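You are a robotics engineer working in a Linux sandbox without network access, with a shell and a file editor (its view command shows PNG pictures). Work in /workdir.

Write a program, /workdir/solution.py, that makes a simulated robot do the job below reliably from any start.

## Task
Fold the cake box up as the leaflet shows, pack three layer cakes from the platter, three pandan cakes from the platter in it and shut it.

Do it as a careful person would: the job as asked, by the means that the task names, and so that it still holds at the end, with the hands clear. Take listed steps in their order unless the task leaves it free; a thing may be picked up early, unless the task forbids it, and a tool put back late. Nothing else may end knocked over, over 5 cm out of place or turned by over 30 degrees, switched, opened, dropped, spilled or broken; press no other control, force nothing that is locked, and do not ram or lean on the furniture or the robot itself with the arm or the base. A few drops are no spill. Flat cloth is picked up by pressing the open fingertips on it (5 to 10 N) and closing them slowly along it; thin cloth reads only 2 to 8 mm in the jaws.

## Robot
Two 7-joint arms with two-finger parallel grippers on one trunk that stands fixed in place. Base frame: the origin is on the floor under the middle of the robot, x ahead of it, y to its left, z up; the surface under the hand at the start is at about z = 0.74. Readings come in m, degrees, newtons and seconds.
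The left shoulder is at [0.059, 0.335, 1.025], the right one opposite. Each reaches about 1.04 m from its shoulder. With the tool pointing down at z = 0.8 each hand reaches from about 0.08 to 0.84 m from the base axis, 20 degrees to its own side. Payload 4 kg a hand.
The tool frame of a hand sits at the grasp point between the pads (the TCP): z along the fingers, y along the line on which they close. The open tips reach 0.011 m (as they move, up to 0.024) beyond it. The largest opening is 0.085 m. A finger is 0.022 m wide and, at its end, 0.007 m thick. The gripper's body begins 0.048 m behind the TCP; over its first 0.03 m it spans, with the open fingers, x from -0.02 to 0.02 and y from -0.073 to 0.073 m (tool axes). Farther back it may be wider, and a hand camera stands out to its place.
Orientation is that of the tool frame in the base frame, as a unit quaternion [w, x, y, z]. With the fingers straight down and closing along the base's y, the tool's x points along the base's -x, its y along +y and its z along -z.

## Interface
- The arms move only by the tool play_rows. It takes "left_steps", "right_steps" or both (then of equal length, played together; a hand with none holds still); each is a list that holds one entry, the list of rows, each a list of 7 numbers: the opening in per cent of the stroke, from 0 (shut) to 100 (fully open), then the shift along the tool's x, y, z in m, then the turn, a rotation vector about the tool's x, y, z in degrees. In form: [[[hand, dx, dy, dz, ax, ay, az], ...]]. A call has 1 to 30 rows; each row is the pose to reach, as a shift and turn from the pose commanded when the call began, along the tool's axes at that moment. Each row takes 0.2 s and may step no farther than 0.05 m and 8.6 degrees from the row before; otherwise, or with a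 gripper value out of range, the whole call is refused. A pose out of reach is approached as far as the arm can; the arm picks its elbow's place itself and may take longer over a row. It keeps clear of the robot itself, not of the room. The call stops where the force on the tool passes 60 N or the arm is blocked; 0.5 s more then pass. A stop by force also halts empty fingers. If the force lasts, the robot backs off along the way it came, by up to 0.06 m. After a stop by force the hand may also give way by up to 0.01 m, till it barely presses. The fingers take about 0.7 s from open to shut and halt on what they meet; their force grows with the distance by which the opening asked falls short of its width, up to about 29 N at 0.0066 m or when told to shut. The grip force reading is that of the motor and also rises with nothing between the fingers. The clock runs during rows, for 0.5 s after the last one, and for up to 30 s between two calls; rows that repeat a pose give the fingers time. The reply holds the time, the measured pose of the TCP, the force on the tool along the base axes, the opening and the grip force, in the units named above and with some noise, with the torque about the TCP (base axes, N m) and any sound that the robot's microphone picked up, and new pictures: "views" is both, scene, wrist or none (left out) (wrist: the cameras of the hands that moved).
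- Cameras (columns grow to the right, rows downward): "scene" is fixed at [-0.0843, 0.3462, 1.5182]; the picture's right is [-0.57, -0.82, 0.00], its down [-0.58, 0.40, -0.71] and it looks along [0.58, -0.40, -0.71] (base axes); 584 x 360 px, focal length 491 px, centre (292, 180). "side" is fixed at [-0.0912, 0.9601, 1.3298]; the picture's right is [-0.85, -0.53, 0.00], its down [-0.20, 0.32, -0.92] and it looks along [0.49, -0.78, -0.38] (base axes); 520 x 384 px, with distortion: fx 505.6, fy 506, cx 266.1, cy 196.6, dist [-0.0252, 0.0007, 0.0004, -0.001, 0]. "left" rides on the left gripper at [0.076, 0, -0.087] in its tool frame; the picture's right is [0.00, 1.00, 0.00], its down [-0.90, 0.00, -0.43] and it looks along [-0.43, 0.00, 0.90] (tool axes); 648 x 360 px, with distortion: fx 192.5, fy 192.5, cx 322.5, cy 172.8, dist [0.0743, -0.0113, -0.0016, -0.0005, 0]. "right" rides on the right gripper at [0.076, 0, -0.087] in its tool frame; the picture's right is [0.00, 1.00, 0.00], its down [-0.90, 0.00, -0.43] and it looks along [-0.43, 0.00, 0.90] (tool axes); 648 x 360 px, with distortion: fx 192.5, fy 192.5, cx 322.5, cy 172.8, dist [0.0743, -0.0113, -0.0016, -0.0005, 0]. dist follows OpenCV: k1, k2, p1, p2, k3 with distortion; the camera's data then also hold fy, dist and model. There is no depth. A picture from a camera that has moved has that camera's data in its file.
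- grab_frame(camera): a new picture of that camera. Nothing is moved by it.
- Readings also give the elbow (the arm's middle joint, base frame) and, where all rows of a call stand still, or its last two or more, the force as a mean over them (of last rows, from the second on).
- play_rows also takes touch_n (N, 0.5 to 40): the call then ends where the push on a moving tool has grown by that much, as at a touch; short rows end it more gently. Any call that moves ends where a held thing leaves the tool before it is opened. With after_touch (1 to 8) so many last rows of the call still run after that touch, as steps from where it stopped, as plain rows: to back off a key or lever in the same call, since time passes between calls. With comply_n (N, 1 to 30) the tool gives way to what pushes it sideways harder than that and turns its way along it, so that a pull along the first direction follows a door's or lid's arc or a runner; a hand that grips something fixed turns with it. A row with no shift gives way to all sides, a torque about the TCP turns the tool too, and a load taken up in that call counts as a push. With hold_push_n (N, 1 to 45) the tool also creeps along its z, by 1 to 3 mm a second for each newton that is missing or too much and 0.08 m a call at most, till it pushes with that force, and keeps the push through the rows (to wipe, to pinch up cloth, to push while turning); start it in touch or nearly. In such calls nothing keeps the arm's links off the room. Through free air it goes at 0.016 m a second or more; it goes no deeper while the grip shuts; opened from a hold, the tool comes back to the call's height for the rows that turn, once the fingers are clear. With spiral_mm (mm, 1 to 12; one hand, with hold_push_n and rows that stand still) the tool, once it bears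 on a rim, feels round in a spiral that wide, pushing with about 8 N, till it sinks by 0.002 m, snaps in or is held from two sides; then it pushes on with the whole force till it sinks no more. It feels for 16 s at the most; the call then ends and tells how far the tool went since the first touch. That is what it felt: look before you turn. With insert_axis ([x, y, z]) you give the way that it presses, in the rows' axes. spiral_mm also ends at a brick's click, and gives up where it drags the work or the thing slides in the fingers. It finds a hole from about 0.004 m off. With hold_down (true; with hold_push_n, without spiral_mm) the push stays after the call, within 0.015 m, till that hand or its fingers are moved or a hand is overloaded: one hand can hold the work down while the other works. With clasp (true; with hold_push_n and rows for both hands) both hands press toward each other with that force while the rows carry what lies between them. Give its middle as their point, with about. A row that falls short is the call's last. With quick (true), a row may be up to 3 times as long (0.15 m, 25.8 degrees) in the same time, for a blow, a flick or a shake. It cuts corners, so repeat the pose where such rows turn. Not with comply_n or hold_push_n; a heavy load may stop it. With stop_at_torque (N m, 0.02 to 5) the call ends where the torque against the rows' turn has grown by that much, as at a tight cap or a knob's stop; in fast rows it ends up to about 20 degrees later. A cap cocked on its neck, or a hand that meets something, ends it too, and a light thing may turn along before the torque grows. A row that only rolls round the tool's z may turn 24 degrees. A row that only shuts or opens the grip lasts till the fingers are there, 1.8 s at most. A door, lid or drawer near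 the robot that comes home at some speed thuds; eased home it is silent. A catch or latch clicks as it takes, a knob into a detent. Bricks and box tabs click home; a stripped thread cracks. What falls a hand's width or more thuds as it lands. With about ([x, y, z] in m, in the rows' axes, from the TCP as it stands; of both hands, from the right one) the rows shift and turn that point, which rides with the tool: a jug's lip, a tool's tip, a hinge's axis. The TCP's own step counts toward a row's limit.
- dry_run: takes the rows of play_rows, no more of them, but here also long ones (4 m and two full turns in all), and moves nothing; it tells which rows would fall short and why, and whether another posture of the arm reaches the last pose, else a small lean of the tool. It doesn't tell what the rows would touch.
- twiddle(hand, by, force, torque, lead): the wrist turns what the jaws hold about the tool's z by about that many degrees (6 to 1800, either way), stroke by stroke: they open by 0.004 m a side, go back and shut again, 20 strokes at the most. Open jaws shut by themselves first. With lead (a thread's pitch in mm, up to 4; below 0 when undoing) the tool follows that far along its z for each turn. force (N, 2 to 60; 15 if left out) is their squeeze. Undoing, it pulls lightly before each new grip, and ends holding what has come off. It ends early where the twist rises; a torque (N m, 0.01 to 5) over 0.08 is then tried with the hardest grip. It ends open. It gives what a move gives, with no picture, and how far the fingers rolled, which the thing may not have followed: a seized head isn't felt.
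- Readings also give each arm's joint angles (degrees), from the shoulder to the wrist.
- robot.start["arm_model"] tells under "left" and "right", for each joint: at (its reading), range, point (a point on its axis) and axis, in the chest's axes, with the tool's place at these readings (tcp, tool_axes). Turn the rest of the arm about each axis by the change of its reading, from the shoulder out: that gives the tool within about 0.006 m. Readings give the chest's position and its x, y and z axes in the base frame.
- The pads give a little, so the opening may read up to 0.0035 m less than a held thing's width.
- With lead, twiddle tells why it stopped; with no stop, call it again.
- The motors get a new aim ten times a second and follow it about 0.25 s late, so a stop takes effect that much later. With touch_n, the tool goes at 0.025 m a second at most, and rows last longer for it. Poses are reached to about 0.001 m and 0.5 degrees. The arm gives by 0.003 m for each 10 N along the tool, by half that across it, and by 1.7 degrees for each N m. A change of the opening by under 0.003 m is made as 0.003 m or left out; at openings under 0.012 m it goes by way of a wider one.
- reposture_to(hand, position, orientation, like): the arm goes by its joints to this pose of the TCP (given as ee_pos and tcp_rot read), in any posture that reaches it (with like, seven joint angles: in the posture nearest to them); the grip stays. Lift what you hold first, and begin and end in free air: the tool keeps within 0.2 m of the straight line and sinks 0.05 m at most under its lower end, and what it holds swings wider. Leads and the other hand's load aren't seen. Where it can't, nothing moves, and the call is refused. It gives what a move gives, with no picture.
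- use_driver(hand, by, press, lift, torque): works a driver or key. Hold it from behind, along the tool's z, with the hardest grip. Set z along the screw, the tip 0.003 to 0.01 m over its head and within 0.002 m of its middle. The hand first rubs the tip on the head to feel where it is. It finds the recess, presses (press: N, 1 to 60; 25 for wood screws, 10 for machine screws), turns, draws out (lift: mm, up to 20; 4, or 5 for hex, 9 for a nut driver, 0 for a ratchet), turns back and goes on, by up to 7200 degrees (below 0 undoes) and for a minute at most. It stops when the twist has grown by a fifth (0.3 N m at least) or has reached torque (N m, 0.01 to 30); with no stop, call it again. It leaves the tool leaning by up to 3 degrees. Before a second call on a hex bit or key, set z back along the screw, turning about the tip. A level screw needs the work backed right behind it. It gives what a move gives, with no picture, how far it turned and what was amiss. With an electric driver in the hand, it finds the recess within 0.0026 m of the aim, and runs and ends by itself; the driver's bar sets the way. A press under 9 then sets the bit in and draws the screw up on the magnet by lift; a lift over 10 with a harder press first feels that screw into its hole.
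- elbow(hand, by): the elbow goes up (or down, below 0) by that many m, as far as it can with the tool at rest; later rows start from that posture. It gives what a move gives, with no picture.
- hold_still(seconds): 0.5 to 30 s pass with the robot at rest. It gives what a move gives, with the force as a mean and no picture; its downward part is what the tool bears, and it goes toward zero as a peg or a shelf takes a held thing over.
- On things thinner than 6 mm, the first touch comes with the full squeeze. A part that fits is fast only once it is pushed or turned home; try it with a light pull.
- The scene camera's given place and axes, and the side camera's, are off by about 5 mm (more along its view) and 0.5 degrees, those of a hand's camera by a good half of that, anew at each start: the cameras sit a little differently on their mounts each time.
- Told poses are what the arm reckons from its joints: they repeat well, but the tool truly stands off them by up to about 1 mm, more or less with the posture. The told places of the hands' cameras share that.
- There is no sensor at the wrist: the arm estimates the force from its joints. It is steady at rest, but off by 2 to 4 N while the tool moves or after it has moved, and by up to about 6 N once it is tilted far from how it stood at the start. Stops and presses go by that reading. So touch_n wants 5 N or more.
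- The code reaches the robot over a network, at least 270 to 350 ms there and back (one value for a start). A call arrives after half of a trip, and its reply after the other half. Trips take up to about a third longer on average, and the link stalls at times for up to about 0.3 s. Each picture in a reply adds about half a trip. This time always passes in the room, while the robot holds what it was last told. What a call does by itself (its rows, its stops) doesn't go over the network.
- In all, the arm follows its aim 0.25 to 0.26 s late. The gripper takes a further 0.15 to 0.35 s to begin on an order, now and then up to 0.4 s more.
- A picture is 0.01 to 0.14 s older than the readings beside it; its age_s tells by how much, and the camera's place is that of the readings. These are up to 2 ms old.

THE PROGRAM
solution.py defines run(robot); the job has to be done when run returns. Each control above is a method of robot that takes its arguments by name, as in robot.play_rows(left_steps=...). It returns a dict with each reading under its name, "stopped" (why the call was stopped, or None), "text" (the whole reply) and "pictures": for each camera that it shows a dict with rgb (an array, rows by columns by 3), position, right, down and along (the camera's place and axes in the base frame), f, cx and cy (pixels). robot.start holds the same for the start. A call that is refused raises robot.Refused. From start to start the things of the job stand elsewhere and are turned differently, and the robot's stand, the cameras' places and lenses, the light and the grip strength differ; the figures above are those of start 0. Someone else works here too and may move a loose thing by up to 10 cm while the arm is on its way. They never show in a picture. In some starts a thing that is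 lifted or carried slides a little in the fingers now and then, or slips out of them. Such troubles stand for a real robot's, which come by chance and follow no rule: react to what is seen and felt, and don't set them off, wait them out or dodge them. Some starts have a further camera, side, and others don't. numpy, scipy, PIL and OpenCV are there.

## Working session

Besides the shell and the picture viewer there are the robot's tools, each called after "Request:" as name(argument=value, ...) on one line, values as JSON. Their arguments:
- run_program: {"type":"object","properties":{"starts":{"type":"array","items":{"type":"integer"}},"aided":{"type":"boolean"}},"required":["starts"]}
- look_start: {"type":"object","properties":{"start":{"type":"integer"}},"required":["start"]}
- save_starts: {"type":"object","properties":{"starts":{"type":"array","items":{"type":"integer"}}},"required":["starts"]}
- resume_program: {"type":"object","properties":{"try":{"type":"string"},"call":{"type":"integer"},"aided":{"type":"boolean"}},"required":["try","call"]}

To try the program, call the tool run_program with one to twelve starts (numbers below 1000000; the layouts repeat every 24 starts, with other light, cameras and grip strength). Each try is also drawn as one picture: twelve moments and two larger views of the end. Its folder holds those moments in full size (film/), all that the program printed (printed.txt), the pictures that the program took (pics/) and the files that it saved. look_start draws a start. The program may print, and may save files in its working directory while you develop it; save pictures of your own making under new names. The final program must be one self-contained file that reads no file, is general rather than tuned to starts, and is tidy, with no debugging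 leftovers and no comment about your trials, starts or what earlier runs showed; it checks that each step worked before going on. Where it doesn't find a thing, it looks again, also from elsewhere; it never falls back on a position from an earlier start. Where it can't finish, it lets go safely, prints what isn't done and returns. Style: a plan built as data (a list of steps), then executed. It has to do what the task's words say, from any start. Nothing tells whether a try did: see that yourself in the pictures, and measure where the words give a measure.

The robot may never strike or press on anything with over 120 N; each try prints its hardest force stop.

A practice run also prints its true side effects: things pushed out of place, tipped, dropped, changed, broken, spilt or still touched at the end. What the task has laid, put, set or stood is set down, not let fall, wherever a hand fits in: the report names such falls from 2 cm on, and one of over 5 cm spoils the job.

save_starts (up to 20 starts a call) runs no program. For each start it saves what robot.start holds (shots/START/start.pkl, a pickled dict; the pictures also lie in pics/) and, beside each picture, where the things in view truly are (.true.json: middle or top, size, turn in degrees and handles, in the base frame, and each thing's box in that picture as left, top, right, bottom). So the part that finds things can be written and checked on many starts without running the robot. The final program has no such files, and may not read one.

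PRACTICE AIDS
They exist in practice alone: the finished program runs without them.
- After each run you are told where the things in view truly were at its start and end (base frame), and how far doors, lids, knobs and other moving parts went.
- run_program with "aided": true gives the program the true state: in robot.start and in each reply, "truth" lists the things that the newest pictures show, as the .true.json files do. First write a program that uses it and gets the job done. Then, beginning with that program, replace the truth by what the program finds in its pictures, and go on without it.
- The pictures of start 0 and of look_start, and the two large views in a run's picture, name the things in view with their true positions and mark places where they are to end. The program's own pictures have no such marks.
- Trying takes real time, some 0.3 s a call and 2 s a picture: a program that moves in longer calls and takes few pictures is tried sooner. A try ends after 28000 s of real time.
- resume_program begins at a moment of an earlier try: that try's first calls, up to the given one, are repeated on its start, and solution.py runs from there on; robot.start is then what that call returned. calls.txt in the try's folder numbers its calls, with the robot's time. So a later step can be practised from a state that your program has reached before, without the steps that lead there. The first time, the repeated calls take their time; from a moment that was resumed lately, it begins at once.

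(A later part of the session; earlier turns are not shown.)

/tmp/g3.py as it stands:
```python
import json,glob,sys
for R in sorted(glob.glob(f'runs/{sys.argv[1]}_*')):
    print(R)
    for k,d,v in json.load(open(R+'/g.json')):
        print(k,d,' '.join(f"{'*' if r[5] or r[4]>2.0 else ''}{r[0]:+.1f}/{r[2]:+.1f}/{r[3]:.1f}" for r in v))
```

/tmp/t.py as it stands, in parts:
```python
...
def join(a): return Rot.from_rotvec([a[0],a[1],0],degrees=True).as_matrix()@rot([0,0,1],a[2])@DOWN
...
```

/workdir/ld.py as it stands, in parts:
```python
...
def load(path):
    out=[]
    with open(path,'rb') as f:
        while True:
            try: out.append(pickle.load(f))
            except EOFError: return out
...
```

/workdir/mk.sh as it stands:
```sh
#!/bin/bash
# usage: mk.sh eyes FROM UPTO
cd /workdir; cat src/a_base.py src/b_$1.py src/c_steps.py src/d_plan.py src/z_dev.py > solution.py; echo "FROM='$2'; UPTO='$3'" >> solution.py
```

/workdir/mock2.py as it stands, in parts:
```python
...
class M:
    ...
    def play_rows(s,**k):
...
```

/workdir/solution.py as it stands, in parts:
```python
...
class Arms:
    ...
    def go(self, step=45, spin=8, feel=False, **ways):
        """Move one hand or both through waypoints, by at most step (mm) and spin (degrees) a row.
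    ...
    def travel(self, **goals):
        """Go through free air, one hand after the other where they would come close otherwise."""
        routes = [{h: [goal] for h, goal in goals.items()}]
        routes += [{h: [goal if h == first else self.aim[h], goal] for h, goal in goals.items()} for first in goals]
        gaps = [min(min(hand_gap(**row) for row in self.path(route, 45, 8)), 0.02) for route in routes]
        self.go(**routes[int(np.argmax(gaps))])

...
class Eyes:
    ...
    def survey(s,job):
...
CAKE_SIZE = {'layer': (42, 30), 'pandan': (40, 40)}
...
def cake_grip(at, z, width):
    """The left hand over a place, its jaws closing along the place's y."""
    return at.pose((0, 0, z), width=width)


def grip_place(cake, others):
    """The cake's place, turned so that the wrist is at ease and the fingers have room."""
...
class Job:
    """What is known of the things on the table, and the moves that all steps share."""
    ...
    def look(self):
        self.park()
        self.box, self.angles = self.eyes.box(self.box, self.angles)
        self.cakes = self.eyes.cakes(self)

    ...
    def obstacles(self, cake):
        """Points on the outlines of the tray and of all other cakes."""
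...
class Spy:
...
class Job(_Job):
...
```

Request:
run_program(starts=[1,4,21,12], aided=true)

```text
start 1: the program ran to its end; ended at 1004 s after 474 calls; force stops 0; side effects: none; picture: runs/063_start1/film.png
truly, at the start (base frame, m): cake box middle [0.479, -0.254, 0.741], turned -178.0 degrees; layer cake middle [0.533, -0.017, 0.755], turned 88.0 degrees; cake box inside top [0.479, -0.256, 0.743], turned -178.0 degrees; layer cake middle [0.603, -0.014, 0.755], turned 97.0 degrees; layer cake middle [0.463, -0.021, 0.755], turned 95.0 degrees; pandan cake middle [0.599, 0.056, 0.755], turned 93.0 degrees; pandan cake middle [0.46, 0.049, 0.755], turned -167.0 degrees; pandan cake middle [0.529, 0.053, 0.755], turned 143.0 degrees; cake box back wall middle [0.483, -0.355, 0.741], turned to -0.0 degrees (shut 90.0, open 0.0); cake box left back ear middle [0.599, -0.35, 0.741], turned to 0.0 degrees (shut 90.0, open 0.0); cake box left side middle [0.595, -0.249, 0.741], turned to 0.0 degrees (shut 90.0, open 0.0); cake box lid middle [0.487, -0.451, 0.741], turned to 0.0 degrees (shut 90.0, open 0.0); cake box left lid wing middle [0.593, -0.45, 0.741], turned to 0.0 degrees (shut 90.0, open 0.0); cake box right back ear middle [0.367, -0.359, 0.741], turned to 0.0 degrees (shut 90.0, open 0.0); cake box front wall middle [0.475, -0.153, 0.741], turned to -0.0 degrees (shut 90.0, open 0.0); cake box left front ear middle [0.591, -0.147, 0.741], turned to -0.0 degrees (shut 90.0, open 0.0)
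truly, at the end (base frame, m): cake box middle [0.479, -0.254, 0.741], turned -178.0 degrees; layer cake middle [0.533, -0.017, 0.755], turned 88.0 degrees; cake box inside top [0.479, -0.256, 0.743], turned -178.0 degrees; layer cake middle [0.604, -0.013, 0.755], turned 97.0 degrees; layer cake middle [0.464, -0.02, 0.755], turned 95.0 degrees; pandan cake middle [0.599, 0.056, 0.755], turned 95.0 degrees; pandan cake middle [0.459, 0.049, 0.755], turned -169.0 degrees; pandan cake middle [0.529, 0.053, 0.755], turned 145.0 degrees; platter middle [0.531, 0.017, 0.746], turned 93.0 degrees; cake box inner wall middle [0.472, -0.097, 0.741], turned to -0.0 degrees (shut 90.0, open 0.0); cake box wall top middle [0.474, -0.125, 0.741], turned to -0.0 degrees (shut 90.0, open 0.0); cake box left front ear middle [0.591, -0.147, 0.741], turned to -0.0 degrees (shut 90.0, open 0.0); cake box front wall middle [0.475, -0.153, 0.741], turned to -0.0 degrees (shut 90.0, open 0.0); cake box lid middle [0.487, -0.451, 0.741], turned to 0.0 degrees (shut 90.0, open 0.0); cake box left lid wing middle [0.593, -0.45, 0.741], turned to 0.0 degrees (shut 90.0, open 0.0); cake box back wall middle [0.483, -0.355, 0.741], turned to -0.0 degrees (shut 90.0, open 0.0)
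truly, parts that move: cake box back wall turns from 90 (shut) to 0 (open) degrees: -0 at the start, -0 to -0 on the way, -0 at the end; cake box left back ear turns from 90 (shut) to 0 (open) degrees: 0 at the start, 0 to 0 on the way, 0 at the end; cake box left side turns from 90 (shut) to 0 (open) degrees: 0 at the start, 0 to 0 on the way, 0 at the end; cake box lid turns from 90 (shut) to 0 (open) degrees: 0 at the start, 0 to 0 on the way, 0 at the end; cake box left lid wing turns from 90 (shut) to 0 (open) degrees: 0 at the start, 0 to 0 on the way, 0 at the end; cake box right back ear turns from 90 (shut) to 0 (open) degrees: 0 at the start, 0 to 0 on the way, 0 at the end; cake box front wall turns from 90 (shut) to 0 (open) degrees: -0 at the start, -0 to -0 on the way, -0 at the end; cake box left front ear turns from 90 (shut) to 0 (open) degrees: -0 at the start, -0 to -0 on the way, -0 at the end

start 4: the program ran to its end; ended at 1055 s after 502 calls; force stops 0; side effects: none; picture: runs/063_start4/film.png
truly, at the start (base frame, m): cake box middle [0.507, -0.235, 0.741], turned 159.0 degrees; layer cake middle [0.403, 0.145, 0.755], turned 117.0 degrees; cake box inside top [0.506, -0.237, 0.743], turned 159.0 degrees; layer cake middle [0.53, 0.204, 0.755], turned 119.0 degrees; layer cake middle [0.466, 0.175, 0.755], turned 110.0 degrees; pandan cake middle [0.501, 0.267, 0.755], turned 115.0 degrees; pandan cake middle [0.437, 0.238, 0.755], turned 165.0 degrees; pandan cake middle [0.373, 0.209, 0.755], turned -145.0 degrees; cake box wall top middle [0.552, -0.114, 0.741], turned to -0.0 degrees (shut 90.0, open 0.0); cake box inner wall middle [0.562, -0.089, 0.741], turned to -0.0 degrees (shut 90.0, open 0.0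); cake box front wall middle [0.543, -0.14, 0.741], turned to -0.0 degrees (shut 90.0, open 0.0); cake box right front ear middle [0.434, -0.099, 0.741], turned to -0.0 degrees (shut 90.0, open 0.0); cake box left front ear middle [0.652, -0.18, 0.741], turned to -0.0 degrees (shut 90.0, open 0.0); cake box right side middle [0.398, -0.194, 0.741], turned to 0.0 degrees (shut 90.0, open 0.0); platter middle [0.452, 0.205, 0.746], turned 115.0 degrees; cake box left side middle [0.616, -0.276, 0.741], turned to 0.0 degrees (shut 90.0, open 0.0)
truly, at the end (base frame, m): cake box middle [0.507, -0.235, 0.741], turned 159.0 degrees; layer cake middle [0.403, 0.146, 0.755], turned 117.0 degrees; cake box inside top [0.506, -0.237, 0.743], turned 159.0 degrees; layer cake middle [0.53, 0.205, 0.755], turned 119.0 degrees; layer cake middle [0.467, 0.175, 0.755], turned 110.0 degrees; pandan cake middle [0.502, 0.267, 0.755], turned 112.0 degrees; pandan cake middle [0.437, 0.239, 0.755], turned 167.0 degrees; pandan cake middle [0.373, 0.209, 0.755], turned -147.0 degrees; platter middle [0.452, 0.205, 0.746], turned 115.0 degrees; cake box lid middle [0.438, -0.42, 0.741], turned to 0.0 degrees (shut 90.0, open 0.0); cake box left lid wing middle [0.536, -0.46, 0.741], turned to 0.0 degrees (shut 90.0, open 0.0); cake box back wall middle [0.472, -0.33, 0.741], turned to -0.0 degrees (shut 90.0, open 0.0); cake box lid flap middle [0.406, -0.506, 0.741], turned to 0.0 degrees (shut 90.0, open 0.0); cake box left back ear middle [0.58, -0.37, 0.741], turned to 0.0 degrees (shut 90.0, open 0.0); cake box right lid wing middle [0.338, -0.386, 0.741], turned to 0.0 degrees (shut 90.0, open 0.0); cake box right back ear middle [0.363, -0.289, 0.741], turned to 0.0 degrees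 (shut 90.0, open 0.0)
truly, parts that move: cake box wall top turns from 90 (shut) to 0 (open) degrees: -0 at the start, -0 to -0 on the way, -0 at the end; cake box inner wall turns from 90 (shut) to 0 (open) degrees: -0 at the start, -0 to -0 on the way, -0 at the end; cake box front wall turns from 90 (shut) to 0 (open) degrees: -0 at the start, -0 to -0 on the way, -0 at the end; cake box right front ear turns from 90 (shut) to 0 (open) degrees: -0 at the start, -0 to -0 on the way, -0 at the end; cake box left front ear turns from 90 (shut) to 0 (open) degrees: -0 at the start, -0 to -0 on the way, -0 at the end; cake box right side turns from 90 (shut) to 0 (open) degrees: 0 at the start, 0 to 0 on the way, 0 at the end; cake box left side turns from 90 (shut) to 0 (open) degrees: 0 at the start, 0 to 0 on the way, 0 at the end; cake box right back ear turns from 90 (shut) to 0 (open) degrees: 0 at the start, 0 to 0 on the way, 0 at the end

start 21: the program ran to its end; ended at 1117 s after 531 calls; force stops 0; side effects: none; picture: runs/063_start21/film.png
truly, at the start (base frame, m): cake box middle [0.519, -0.319, 0.741], turned 168.0 degrees; layer cake middle [0.54, -0.07, 0.755], turned 115.0 degrees; cake box inside top [0.519, -0.321, 0.743], turned 168.0 degrees; layer cake middle [0.604, -0.042, 0.755], turned 108.0 degrees; layer cake middle [0.669, -0.014, 0.755], turned 117.0 degrees; pandan cake middle [0.577, 0.022, 0.755], turned 163.0 degrees; pandan cake middle [0.512, -0.005, 0.755], turned -147.0 degrees; pandan cake middle [0.641, 0.05, 0.755], turned 113.0 degrees; platter middle [0.591, -0.011, 0.746], turned 113.0 degrees; cake box front wall middle [0.541, -0.22, 0.741], turned to -0.0 degrees (shut 90.0, open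 0.0); cake box left side middle [0.633, -0.344, 0.741], turned to 0.0 degrees (shut 90.0, open 0.0); cake box wall top middle [0.547, -0.193, 0.741], turned to -0.0 degrees (shut 90.0, open 0.0); cake box left front ear middle [0.655, -0.244, 0.741], turned to -0.0 degrees (shut 90.0, open 0.0); cake box back wall middle [0.498, -0.418, 0.741], turned to -0.0 degrees (shut 90.0, open 0.0); cake box inner wall middle [0.553, -0.166, 0.741], turned to -0.0 degrees (shut 90.0, open 0.0); cake box right side middle [0.406, -0.294, 0.741], turned to 0.0 degrees (shut 90.0, open 0.0)
truly, at the end (base frame, m): cake box middle [0.519, -0.319, 0.741], turned 168.0 degrees; layer cake middle [0.539, -0.07, 0.755], turned 115.0 degrees; cake box inside top [0.519, -0.321, 0.743], turned 168.0 degrees; layer cake middle [0.603, -0.042, 0.755], turned 108.0 degrees; layer cake middle [0.668, -0.015, 0.755], turned 117.0 degrees; pandan cake middle [0.576, 0.022, 0.755], turned 163.0 degrees; pandan cake middle [0.511, -0.005, 0.755], turned -145.0 degrees; pandan cake middle [0.641, 0.05, 0.755], turned 115.0 degrees; platter middle [0.591, -0.011, 0.746], turned 113.0 degrees; cake box lid middle [0.477, -0.512, 0.741], turned to 0.0 degrees (shut 90.0, open 0.0); cake box inner wall middle [0.553, -0.166, 0.741], turned to -0.0 degrees (shut 90.0, open 0.0); cake box left lid wing middle [0.58, -0.538, 0.741], turned to 0.0 degrees (shut 90.0, open 0.0); cake box back wall middle [0.498, -0.418, 0.741], turned to -0.0 degrees (shut 90.0, open 0.0); cake box lid flap middle [0.457, -0.601, 0.741], turned to 0.0 degrees (shut 90.0, open 0.0); green napkin middle [0.738, 0.291, 0.755], its own corners [[0.709, 0.27, 0.741], [0.683, 0.3, 0.77], [0.676, 0.351, 0.743], [0.834,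 0.217, 0.741]], 29% lying open; cake box left back ear middle [0.611, -0.443, 0.741], turned to 0.0 degrees (shut 90.0, open 0.0)
truly, parts that move: cake box front wall turns from 90 (shut) to 0 (open) degrees: -0 at the start, -0 to -0 on the way, -0 at the end; cake box left side turns from 90 (shut) to 0 (open) degrees: 0 at the start, 0 to 0 on the way, 0 at the end; cake box wall top turns from 90 (shut) to 0 (open) degrees: -0 at the start, -0 to -0 on the way, -0 at the end; cake box left front ear turns from 90 (shut) to 0 (open) degrees: -0 at the start, -0 to -0 on the way, -0 at the end; cake box back wall turns from 90 (shut) to 0 (open) degrees: -0 at the start, -0 to -0 on the way, -0 at the end; cake box inner wall turns from 90 (shut) to 0 (open) degrees: -0 at the start, -0 to -0 on the way, -0 at the end; cake box right side turns from 90 (shut) to 0 (open) degrees: 0 at the start, 0 to 0 on the way, 0 at the end; cake box right front ear turns from 90 (shut) to 0 (open) degrees: -0 at the start, -0 to -0 on the way, -0 at the end

start 12: the program ran to its end; ended at 1060 s after 506 calls; force stops 0; side effects: none; picture: runs/063_start12/film.png
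truly, at the start (base frame, m): cake box middle [0.488, -0.237, 0.741], turned 161.0 degrees; layer cake middle [0.642, -0.003, 0.755], turned -175.0 degrees; cake box inside top [0.487, -0.238, 0.743], turned 161.0 degrees; layer cake middle [0.636, 0.137, 0.755], turned -173.0 degrees; layer cake middle [0.639, 0.067, 0.755], turned 178.0 degrees; pandan cake middle [0.566, 0.133, 0.755], turned -177.0 degrees; pandan cake middle [0.569, 0.063, 0.755], turned -127.0 degrees; pandan cake middle [0.572, -0.007, 0.755], turned -77.0 degrees; cake box front wall middle [0.521, -0.141, 0.741], turned to -0.0 degrees (shut 90.0, open 0.0); cake box wall top middle [0.53, -0.114, 0.741], turned to -0.0 degrees (shut 90.0, open 0.0); cake box left side middle [0.598, -0.274, 0.741], turned to 0.0 degrees (shut 90.0, open 0.0); cake box inner wall middle [0.538, -0.089, 0.741], turned to -0.0 degrees (shut 90.0, open 0.0); cake box right side middle [0.378, -0.199, 0.741], turned to 0.0 degrees (shut 90.0, open 0.0); cake box left front ear middle [0.631, -0.177, 0.741], turned to -0.0 degrees (shut 90.0, open 0.0); cake box right front ear middle [0.411, -0.102, 0.741], turned to -0.0 degrees (shut 90.0, open 0.0); cake box back wall middle [0.455, -0.332, 0.741], turned to -0.0 degrees (shut 90.0, open 0.0)
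truly, at the end (base frame, m): cake box middle [0.488, -0.237, 0.741], turned 161.0 degrees; layer cake middle [0.643, -0.005, 0.755], turned -175.0 degrees; cake box inside top [0.487, -0.238, 0.743], turned 161.0 degrees; layer cake middle [0.636, 0.136, 0.755], turned -173.0 degrees; layer cake middle [0.639, 0.065, 0.755], turned 178.0 degrees; pandan cake middle [0.566, 0.133, 0.755], turned -177.0 degrees; pandan cake middle [0.569, 0.063, 0.755], turned -126.0 degrees; pandan cake middle [0.573, -0.007, 0.755], turned -75.0 degrees; platter middle [0.605, 0.065, 0.746], turned -177.0 degrees; cake box inner wall middle [0.538, -0.089, 0.741], turned to -0.0 degrees (shut 90.0, open 0.0); cake box wall top middle [0.53, -0.114, 0.741], turned to -0.0 degrees (shut 90.0, open 0.0); cake box front wall middle [0.521, -0.141, 0.741], turned to -0.0 degrees (shut 90.0, open 0.0); cake box left front ear middle [0.631, -0.177, 0.741], turned to -0.0 degrees (shut 90.0, open 0.0); cake box right front ear middle [0.411, -0.102, 0.741], turned to -0.0 degrees (shut 90.0, open 0.0); cake box lid middle [0.424, -0.423, 0.741], turned to -0.0 degrees (shut 90.0, open 0.0); cake box left lid wing middle [0.523, -0.46, 0.741], turned to 0.0 degrees (shut 90.0, open 0.0)
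truly, parts that move: cake box front wall turns from 90 (shut) to 0 (open) degrees: -0 at the start, -0 to -0 on the way, -0 at the end; cake box wall top turns from 90 (shut) to 0 (open) degrees: -0 at the start, -0 to -0 on the way, -0 at the end; cake box left side turns from 90 (shut) to 0 (open) degrees: 0 at the start, 0 to 0 on the way, 0 at the end; cake box inner wall turns from 90 (shut) to 0 (open) degrees: -0 at the start, -0 to -0 on the way, -0 at the end; cake box right side turns from 90 (shut) to 0 (open) degrees: 0 at the start, 0 to 0 on the way, 0 at the end; cake box left front ear turns from 90 (shut) to 0 (open) degrees: -0 at the start, -0 to -0 on the way, -0 at the end; cake box right front ear turns from 90 (shut) to 0 (open) degrees: -0 at the start, -0 to -0 on the way, -0 at the end; cake box back wall turns from 90 (shut) to 0 (open) degrees: -0 at the start, -0 to -0 on the way, -0 at the end
```

```bash
cd /workdir; python3 /tmp/g3.py 063
```

```text
runs/063_start1
layer 0.1 +0.7/+0.6/0.8 +0.2/+0.1/1.2 +0.2/+0.3/2.1 +0.1/+0.2/1.0 +0.2/+0.6/1.7 +0.7/+0.6/0.7 +0.2/+0.1/1.4 +0.7/+0.2/1.0 +0.2/+0.6/1.9 +0.7/+0.6/0.7 +0.7/-0.1/0.9 +0.7/+0.2/1.2 +0.2/-1.1/3.0 +0.5/+0.1/1.5
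layer 0.2 +0.3/-0.6/2.5 +0.6/+0.1/1.1 +0.3/+0.2/1.6 +0.1/+0.1/0.8 -0.1/+0.2/1.8 +0.1/-0.3/2.6 +0.1/+0.1/1.2 +0.1/+0.5/1.3 +0.6/+0.1/0.6 +0.3/+0.2/2.2 +0.3/+0.2/1.0 +0.6/+0.3/1.8 +0.3/-0.3/3.0 +0.6/-1.4/2.6
layer 0.3 +0.1/+0.1/2.2 +0.2/-1.1/2.9 +0.2/+0.7/1.1 +0.1/+0.2/1.2 +0.1/+0.6/1.9 +0.5/-1.2/3.0 +0.5/+0.1/0.3 +0.5/-1.2/3.1 +0.2/+0.3/1.7 +0.2/+0.3/1.4 +0.2/+0.7/1.3 +0.2/+0.3/1.3 +0.1/+0.6/1.7 +0.5/-1.2/2.4
pandan 0.1 +0.2/+0.7/1.4 +0.7/+0.6/0.9 +0.2/+0.9/1.9 +0.2/+0.7/1.2 +0.7/+0.6/0.0 +0.1/+0.8/1.9 +0.1/+0.6/0.8 +0.5/-0.8/2.9 +0.5/-0.5/1.6 +0.5/+0.5/1.6 +0.5/+0.5/1.9 +0.1/+0.8/1.8 *+0.1/+0.6/0.0 +0.5/+0.5/0.9
pandan 0.2 *+0.3/+0.6/1.1 +0.1/-0.1/3.0 *+0.1/+0.8/0.2 +0.6/+0.7/0.6 +0.6/+0.7/0.3 *-0.1/+0.3/0.7 +0.1/+0.5/1.0 +0.3/+0.6/0.6 -0.2/+0.5/1.2 +0.1/+0.1/0.6 +0.1/+0.5/1.3 +0.6/+0.7/0.8 +0.6/+0.7/0.9 +0.3/+0.6/0.7
pandan 0.3 +0.5/+0.5/1.0 +0.2/+0.7/1.3 +0.2/+0.7/0.5 +0.1/+0.8/0.8 +0.2/+0.7/0.7 +0.5/+0.8/0.4 +0.2/+0.7/1.5 +0.5/+0.5/0.8 +0.2/+0.1/0.9 +0.5/+0.5/0.9 +0.1/+0.2/1.4 +0.1/+0.6/1.3 +0.5/+0.8/0.5 +0.5/+0.8/0.7
runs/063_start12
layer 0.1 +0.2/+0.3/2.1 +0.5/+0.1/1.1 +0.2/+0.3/1.2 +0.5/+0.1/1.3 +0.7/+0.2/1.2 +0.2/+0.6/1.8 +0.7/+0.6/0.7 +0.5/+0.3/1.7 +0.7/+0.6/0.9 +0.2/+0.6/2.2 +0.5/+0.5/1.3 +0.2/+0.6/2.0 +0.5/+0.5/1.6 +0.7/-0.1/1.2
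layer 0.2 +0.3/+0.6/1.7 +0.1/+0.5/0.7 +0.3/+0.6/1.9 +0.1/+0.7/1.5 +0.6/+0.3/1.5 -0.1/+0.1/2.7 +0.3/-0.9/2.8 -0.1/+0.8/2.2 +0.3/+0.6/1.2 -0.1/+0.8/2.5 +0.1/+0.5/2.2 +0.1/+0.1/2.0 +0.1/-0.9/3.1 +0.3/+0.6/1.7
layer 0.3 +0.1/+0.2/1.1 -0.1/+0.8/2.1 +0.1/+0.2/1.2 +0.2/+0.7/1.5 +0.2/+0.3/0.8 +0.2/+0.3/1.8 +0.1/+0.2/1.2 -0.1/-0.1/2.7 -0.1/-0.5/2.9 +0.1/+0.1/2.3 +0.2/+0.6/1.6 +0.5/+0.8/0.3 +0.1/+0.8/2.1 -0.1/-1.2/3.8
pandan 0.1 +0.7/+0.6/1.5 +0.2/+0.7/2.6 +0.5/+0.5/2.1 +0.1/+0.8/1.7 +0.2/+0.7/1.4 +0.2/+0.7/1.5 +0.5/+0.5/1.1 +0.1/+0.8/1.9 +0.2/+0.7/1.3 +0.2/+0.9/1.6 +0.2/+0.7/1.4 +0.5/+0.8/1.1 +0.2/+0.7/1.0 +0.5/+0.5/1.7
pandan 0.2 -0.1/+0.9/0.9 -0.1/+0.9/1.1 -0.1/+0.7/1.3 +0.1/+0.8/1.8 +0.1/-0.5/2.1 +0.6/-0.6/2.3 -0.1/+0.9/1.4 +0.1/+0.8/1.3 +0.6/+0.7/0.8 +0.3/+0.8/1.7 +0.1/+0.8/1.3 +0.6/+0.7/0.4 +0.1/+1.1/1.5 +0.3/-0.1/2.2
pandan 0.3 +0.5/-0.5/3.0 +0.2/+0.9/1.8 *+0.2/-0.2/0.2 +0.2/-0.8/2.4 +0.1/+0.6/1.1 +0.1/+0.6/0.7 +0.5/+0.8/0.4 +0.5/+0.8/0.1 +0.1/-3.0/24.0 -0.3/+0.6/0.9 +0.1/+0.2/1.1 -0.1/+0.8/0.6 +0.1/+0.6/0.3 +0.2/+0.3/0.5
runs/063_start21
layer 0.1 +0.5/+0.2/1.5 +0.5/+0.6/1.3 +0.5/+0.2/0.9 +0.5/+0.6/1.7 +0.1/+0.1/1.1 +0.5/+0.6/1.0 +0.1/+0.1/1.2 +0.5/+0.6/1.0 +0.5/+0.2/1.0 +0.5/+0.6/1.9 +0.1/+0.1/0.6 +0.7/+0.3/1.8 +0.1/+0.1/1.5 +0.5/+0.2/1.1
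layer 0.2 +0.3/+0.7/1.0 -0.1/+0.2/0.6 +0.3/+0.7/1.1 -0.1/+0.2/1.1 +0.3/-0.3/2.4 -0.1/+0.2/1.0 +0.6/-0.8/2.0 +0.3/+0.3/1.3 +0.3/+0.7/1.8 -0.2/+0.4/1.1 +0.3/+0.7/1.6 -0.1/+0.6/1.3 +0.1/+0.6/1.3 +0.1/+0.3/1.6
layer 0.3 +0.1/+0.1/1.0 -0.1/+0.7/2.0 +0.1/+0.1/1.4 -0.1/-0.3/2.9 +0.1/-1.1/3.0 -0.1/+0.3/1.0 -0.1/+0.7/1.1 -0.1/+0.3/1.0 +0.2/+0.8/1.1 *+0.1/+0.1/0.1 +0.1/+0.5/1.1 -0.1/+0.3/0.3 +0.1/+0.1/0.3 +0.2/+0.8/0.9
pandan 0.1 +0.1/+0.7/0.9 +0.1/+0.7/1.7 +0.2/+0.5/1.5 +0.2/+0.5/1.0 +0.1/+0.7/1.6 +0.2/+0.5/1.3 +0.2/+0.5/1.7 +0.2/+0.5/1.7 +0.1/+0.7/1.1 +0.2/+0.5/1.2 +0.2/+0.5/1.2 +0.2/+0.5/1.0 +0.2/+0.5/1.0 +0.2/+0.5/1.2
pandan 0.2 +0.1/+0.6/1.8 +0.1/+0.6/0.5 +0.1/+0.6/1.3 +0.3/+0.3/1.3 -0.1/+0.8/1.2 -0.1/+0.8/1.2 +0.1/+0.8/0.7 +0.6/+0.7/1.4 +0.3/+0.8/1.7 -0.2/+0.4/0.9 +0.1/+0.3/1.0 +0.1/+0.6/1.1 +0.3/+0.3/2.0 +0.3/+0.3/0.8
pandan 0.3 +0.2/+0.8/1.0 *+0.2/+3.0/0.0 -0.1/+0.8/1.9 -0.1/+0.1/2.4 +0.1/+0.5/1.5 +0.1/+1.1/1.4 +0.2/+0.8/1.3 +0.2/-0.2/1.7 +0.1/+0.8/1.0 +0.2/+0.9/1.6 +0.1/+0.8/0.9 +0.2/+0.9/1.3 +0.1/+0.8/1.1 +0.2/+0.9/1.6
runs/063_start4
layer 0.1 +0.2/+0.1/2.0 +0.5/+0.1/1.4 +0.2/+0.1/1.5 +0.2/+0.3/0.8 +0.7/+0.6/1.4 +0.5/+0.1/1.2 +0.1/+0.2/1.5 +0.2/+0.3/1.2 +0.2/+0.9/1.5 +0.2/+0.3/0.5 +0.7/+0.2/1.5 +0.2/+0.3/1.8 +0.2/+0.3/1.9 +0.2/+0.3/1.9
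layer 0.2 +0.3/+0.6/1.2 +0.3/+0.2/1.9 +0.1/+0.5/1.3 +0.6/+0.7/1.5 +0.1/+0.5/2.5 +0.1/+0.5/1.2 +0.6/-0.6/3.4 +0.1/+0.5/1.2 +0.3/+0.8/1.4 +0.3/+0.2/1.6 -0.1/+0.3/1.6 +0.1/-0.8/3.1 +0.3/+0.2/1.3 -0.1/+0.3/1.8
layer 0.3 +0.5/+0.5/0.8 +0.2/+0.7/1.5 +0.1/+0.6/1.9 +0.2/-0.6/2.8 +0.1/+0.6/1.5 +0.1/+0.2/2.7 +0.2/+0.3/1.8 +0.1/+0.6/1.8 +0.1/+0.6/2.1 -0.1/-0.5/3.7 -0.1/+0.8/1.6 *+0.5/-0.1/0.0 +0.2/+0.1/1.1 +0.1/-0.1/0.0
pandan 0.1 +0.1/+0.8/1.8 +0.2/+0.7/1.3 +0.7/-0.7/2.3 +0.5/+0.5/1.4 +0.7/+0.8/0.8 +0.2/+0.3/1.8 +0.5/+0.5/1.1 +0.7/-0.7/2.0 +0.2/+0.7/1.7 +0.2/+0.3/1.4 *+0.5/+0.8/0.3 +0.2/+0.9/1.2 +0.5/+0.5/1.6 +0.2/+0.3/1.4
pandan 0.2 -0.1/+0.3/1.4 +0.1/+0.5/0.7 +0.6/+0.7/1.0 -0.1/+0.3/1.3 +0.1/+0.1/0.8 +0.1/+0.5/1.0 +0.6/-1.1/2.1 -0.1/+0.3/1.1 +0.3/-0.1/1.0 +0.6/+0.7/1.0 +0.6/+0.1/0.8 +0.6/-1.1/2.2 -0.1/+0.3/1.4 +0.1/+0.1/1.1
pandan 0.3 +0.1/+0.8/1.0 +0.1/+1.1/2.0 +0.1/+0.6/1.4 +0.5/-1.1/20.4 +0.1/+0.6/1.9 +0.2/+0.9/1.8 +0.2/+0.9/1.7 +0.2/+0.9/1.8 -0.1/+1.1/1.5 +0.1/+0.6/1.3 +0.1/+0.6/1.9 +0.1/+0.8/1.2 *+0.5/+0.1/0.8 +0.2/+0.7/1.6
```

```bash
cd /workdir; python3 - <<'E'
import json,glob,numpy as np,collections
for kind in('layer','pandan'):
    G=collections.defaultdict(list)
    for R in sorted(glob.glob('runs/063_*')):
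        for k,d,v in json.load(open(R+'/g.json')):
            if k!=kind: continue
            for r in v:
                a=r[6]+r[0]; ev=r[5] or r[3]>6 or r[4]>2.0
                G[(round((a+d)/0.2)*0.2)].append((d,a+r[2],r[3],ev,r[2]))
                if ev: break
    print(kind)
    for f in sorted(G):
        v=G[f]; print(f'{f:.1f}',' | '.join(f'd{d}: '+' '.join(f"{'*' if x[3] else ''}{x[1]:.1f}" for x in sorted(v) if x[0]==d) for d in(0.1,0.2,0.3)),' g',np.round(np.median([x[2] for x in v]),1))
E
```

```text
layer
27.4 d0.1:  | d0.2: 27.3 27.5 28.1 28.1 | d0.3:   g 2.4
27.6 d0.1: 27.9 27.9 28.1 28.1 28.1 28.1 28.1 28.1 28.1 28.1 28.1 28.1 28.5 | d0.2: 27.1 27.9 28.1 28.1 28.1 28.1 28.1 | d0.3: 27.3 27.5 27.5 27.6 27.9 27.9 28.1 28.1 28.1  g 1.9
27.8 d0.1: 27.9 28.1 28.1 28.1 28.1 28.1 | d0.2: 26.7 26.9 27.3 27.3 27.9 27.9 27.9 28.1 28.1 28.1 28.5 | d0.3: 27.1 27.9 28.1 28.1 28.1 28.1 28.1  g 1.8
28.0 d0.1: 27.9 27.9 28.4 28.4 28.5 | d0.2: 27.3 27.3 28.1 28.1 28.1 28.3 28.4 28.4 28.4 28.4 28.5 | d0.3: 26.7 27.3 *27.6 28.1 28.1 28.4 28.4 28.4 28.5  g 1.6
28.2 d0.1: 28.3 28.3 28.3 28.3 28.3 28.3 28.3 28.3 28.4 28.4 28.4 28.4 28.5 28.5 28.5 28.5 | d0.2: 27.3 28.3 28.3 28.3 28.3 28.4 28.4 28.5 28.5 28.5 28.5 | d0.3: 26.7 26.7 27.3 27.5 28.3 28.3 28.5 28.5 28.5  g 1.2
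28.4 d0.1: 27.3 28.4 28.4 28.5 28.5 28.5 | d0.2: 28.4 28.4 28.4 28.5 28.5 28.7 28.8 | d0.3: 27.1 *28.3 28.3 28.3 28.4 28.4 28.4 28.4  g 1.2
28.6 d0.1: 28.7 28.7 28.7 | d0.2: 27.5 28.7 | d0.3: 28.7 28.7 28.7 28.8  g 1.3
28.8 d0.1: 28.7 28.7 29.3 29.3 29.3 29.3 29.3 | d0.2: 27.3 28.7 28.7 | d0.3: 27.3 27.3 28.7 29.3  g 0.8
pandan
36.8 d0.1: 37.7 37.7 | d0.2: 37.5 37.7 | d0.3:   g 1.6
37.0 d0.1: 37.5 37.5 37.5 37.7 37.7 37.7 37.7 | d0.2: 37.2 37.5 37.7 37.7 37.7 | d0.3:   g 1.5
37.2 d0.1: 37.5 37.5 37.5 37.5 37.5 *37.7 37.7 37.7 37.7 37.7 37.7 | d0.2: 37.5 37.5 37.5 37.5 37.7 38.0 | d0.3: 37.1 37.7 38.1  g 1.4
37.4 d0.1: 37.7 38.0 38.0 38.0 38.0 38.0 *38.1 38.1 | d0.2: 36.8 37.1 37.5 37.5 37.5 37.5 38.0 38.0 38.0 | d0.3: 37.1 37.7 37.7 37.7 38.0 *40.0  g 1.3
37.6 d0.1: 36.8 36.9 36.9 37.1 38.0 38.0 38.0 38.0 38.0 38.0 38.0 38.0 38.0 38.0 38.0 38.1 38.1 38.3 38.4 | d0.2: 36.3 36.3 37.5 37.5 37.5 38.0 38.0 *38.0 38.1 38.1 | d0.3: *36.3 *37.1 38.0 38.0  g 1.2
37.8 d0.1: 38.1 38.1 38.1 | d0.2: 37.1 37.5 38.0 38.0 38.0 38.1 38.1 38.3 38.4 | d0.3: 38.0 38.0 38.0 38.1 38.4 38.4  g 1.0
38.4 d0.1: 38.9 38.9 | d0.2: 38.9 38.9 | d0.3: 37.7 38.9 38.9 38.9  g 0.6
```

```bash
cd /workdir; ./mk.sh truth "" ""; cat >> solution.py <<'E'
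import json
def run(robot):
    global SPY
    SPY=Spy(robot); job=Job(SPY); job.eyes.survey(job); job.look(); arms=job.arms; out=[]
    def play(*rows): 
        r=robot.play_rows(left_steps=[[[w/0.85,0,0,z/1000,0,0,0] for w,z in rows]]); return r
    C=[(0,0.0,16),(0.7,0.0,16),(0.7,0.1,16),(0,0.05,5.5),(0.7,0.05,5),(1.2,0.05,16)]; n=0
    for kind in('layer','pandan'):
        for cake in [c for c in job.cakes if c.kind==kind]:
            width=CAKE_SIZE[kind][1]
            at=grip_place(cake,job.obstacles(cake))
            arms.travel(left=cake_grip(at,100,width+14)); P=cake_grip(at,13,width-3)._replace(width=width+14)
            arms.go(step=20,left=P); t=0
            for k in range(18):
                n+=1; light,d,gap=C[n%6]; a0={'layer':27.6,'pandan':37}[kind]+light; W=a0+gap
                r=play((W,0),(W,-15),(W,-30),(W,-30),(a0,-30)); r0=r['left_width']*1000
                a=next((a for a in r0+np.arange(0.8,0,-0.15) if play((W,0),(a,0))['left_width']*1000<r0+0.5),r0)-d
                r=play((W,0),(W,15),(W,30),(W,30)); t=r['clock']
                r=play((a,0)); rec=[kind,n%6]+[round(v,2) for v in (a,r0,r['left_width']*1000,r['left_gripper_force'],r['clock']-t,bool(r['stopped']))]
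                bad=r['stopped'] or r['left_gripper_force']>6 or rec[6]>2.0 or abs(rec[4]-a)>2
                if not bad:
                    r=play((a,-3),(a,-6)); z=[t['centre'][2] for t in r['truth'] if t['name'].endswith(' cake') and np.hypot(*(np.array(t['centre'])-r['left_ee_pos'])[:2])<0.02]
                    rec+=[round((z[0]-0.755)*1000) if z else -99,r['left_gripper_force']]
                    play((a,3),(a,6))
                out.append(rec)
                if bad: robot.hold_still(seconds=0.5); break
            play((width+14,0)); arms.go(left=cake_grip(at,100,width+14))
    json.dump(out,open('g.json','w'))
E
cat > /tmp/g4.py <<'E'
import json,glob,sys,numpy as np
D=[r for R in sorted(glob.glob(f'runs/{sys.argv[1]}_*')) for r in json.load(open(R+'/g.json'))]
for kind in('layer','pandan'):
    for c in range(6):
        v=[r for r in D if r[0]==kind and r[1]==c]; ok=[r for r in v if len(r)>8]
        if not v: continue
        s=np.array([r[4]-r[2] for r in ok]); print(kind,c,'n',len(v),'events',len(v)-len(ok),'nudges',int((s<-0.35).sum()),'s',np.percentile(s,[10,50,90]).round(1),'g',np.percentile([r[5] for r in ok],[10,50,90]).round(1),'not lifted',sum(r[8]<4 for r in ok))
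    v=[r for r in D if r[0]==kind and len(r)>8]
    for w in sorted({round(r[4]/0.3)*0.3 for r in v}):
        u=[r for r in v if abs(r[4]-w)<0.15]; print(f'   w{w:.1f} n{len(u)} g{np.mean([r[5] for r in u]):.1f}/{np.mean([r[9] for r in u]):.1f} lifted {sum(r[8]>=4 for r in u)}',end=';')
    print()
E
```

```text
(no output)
```

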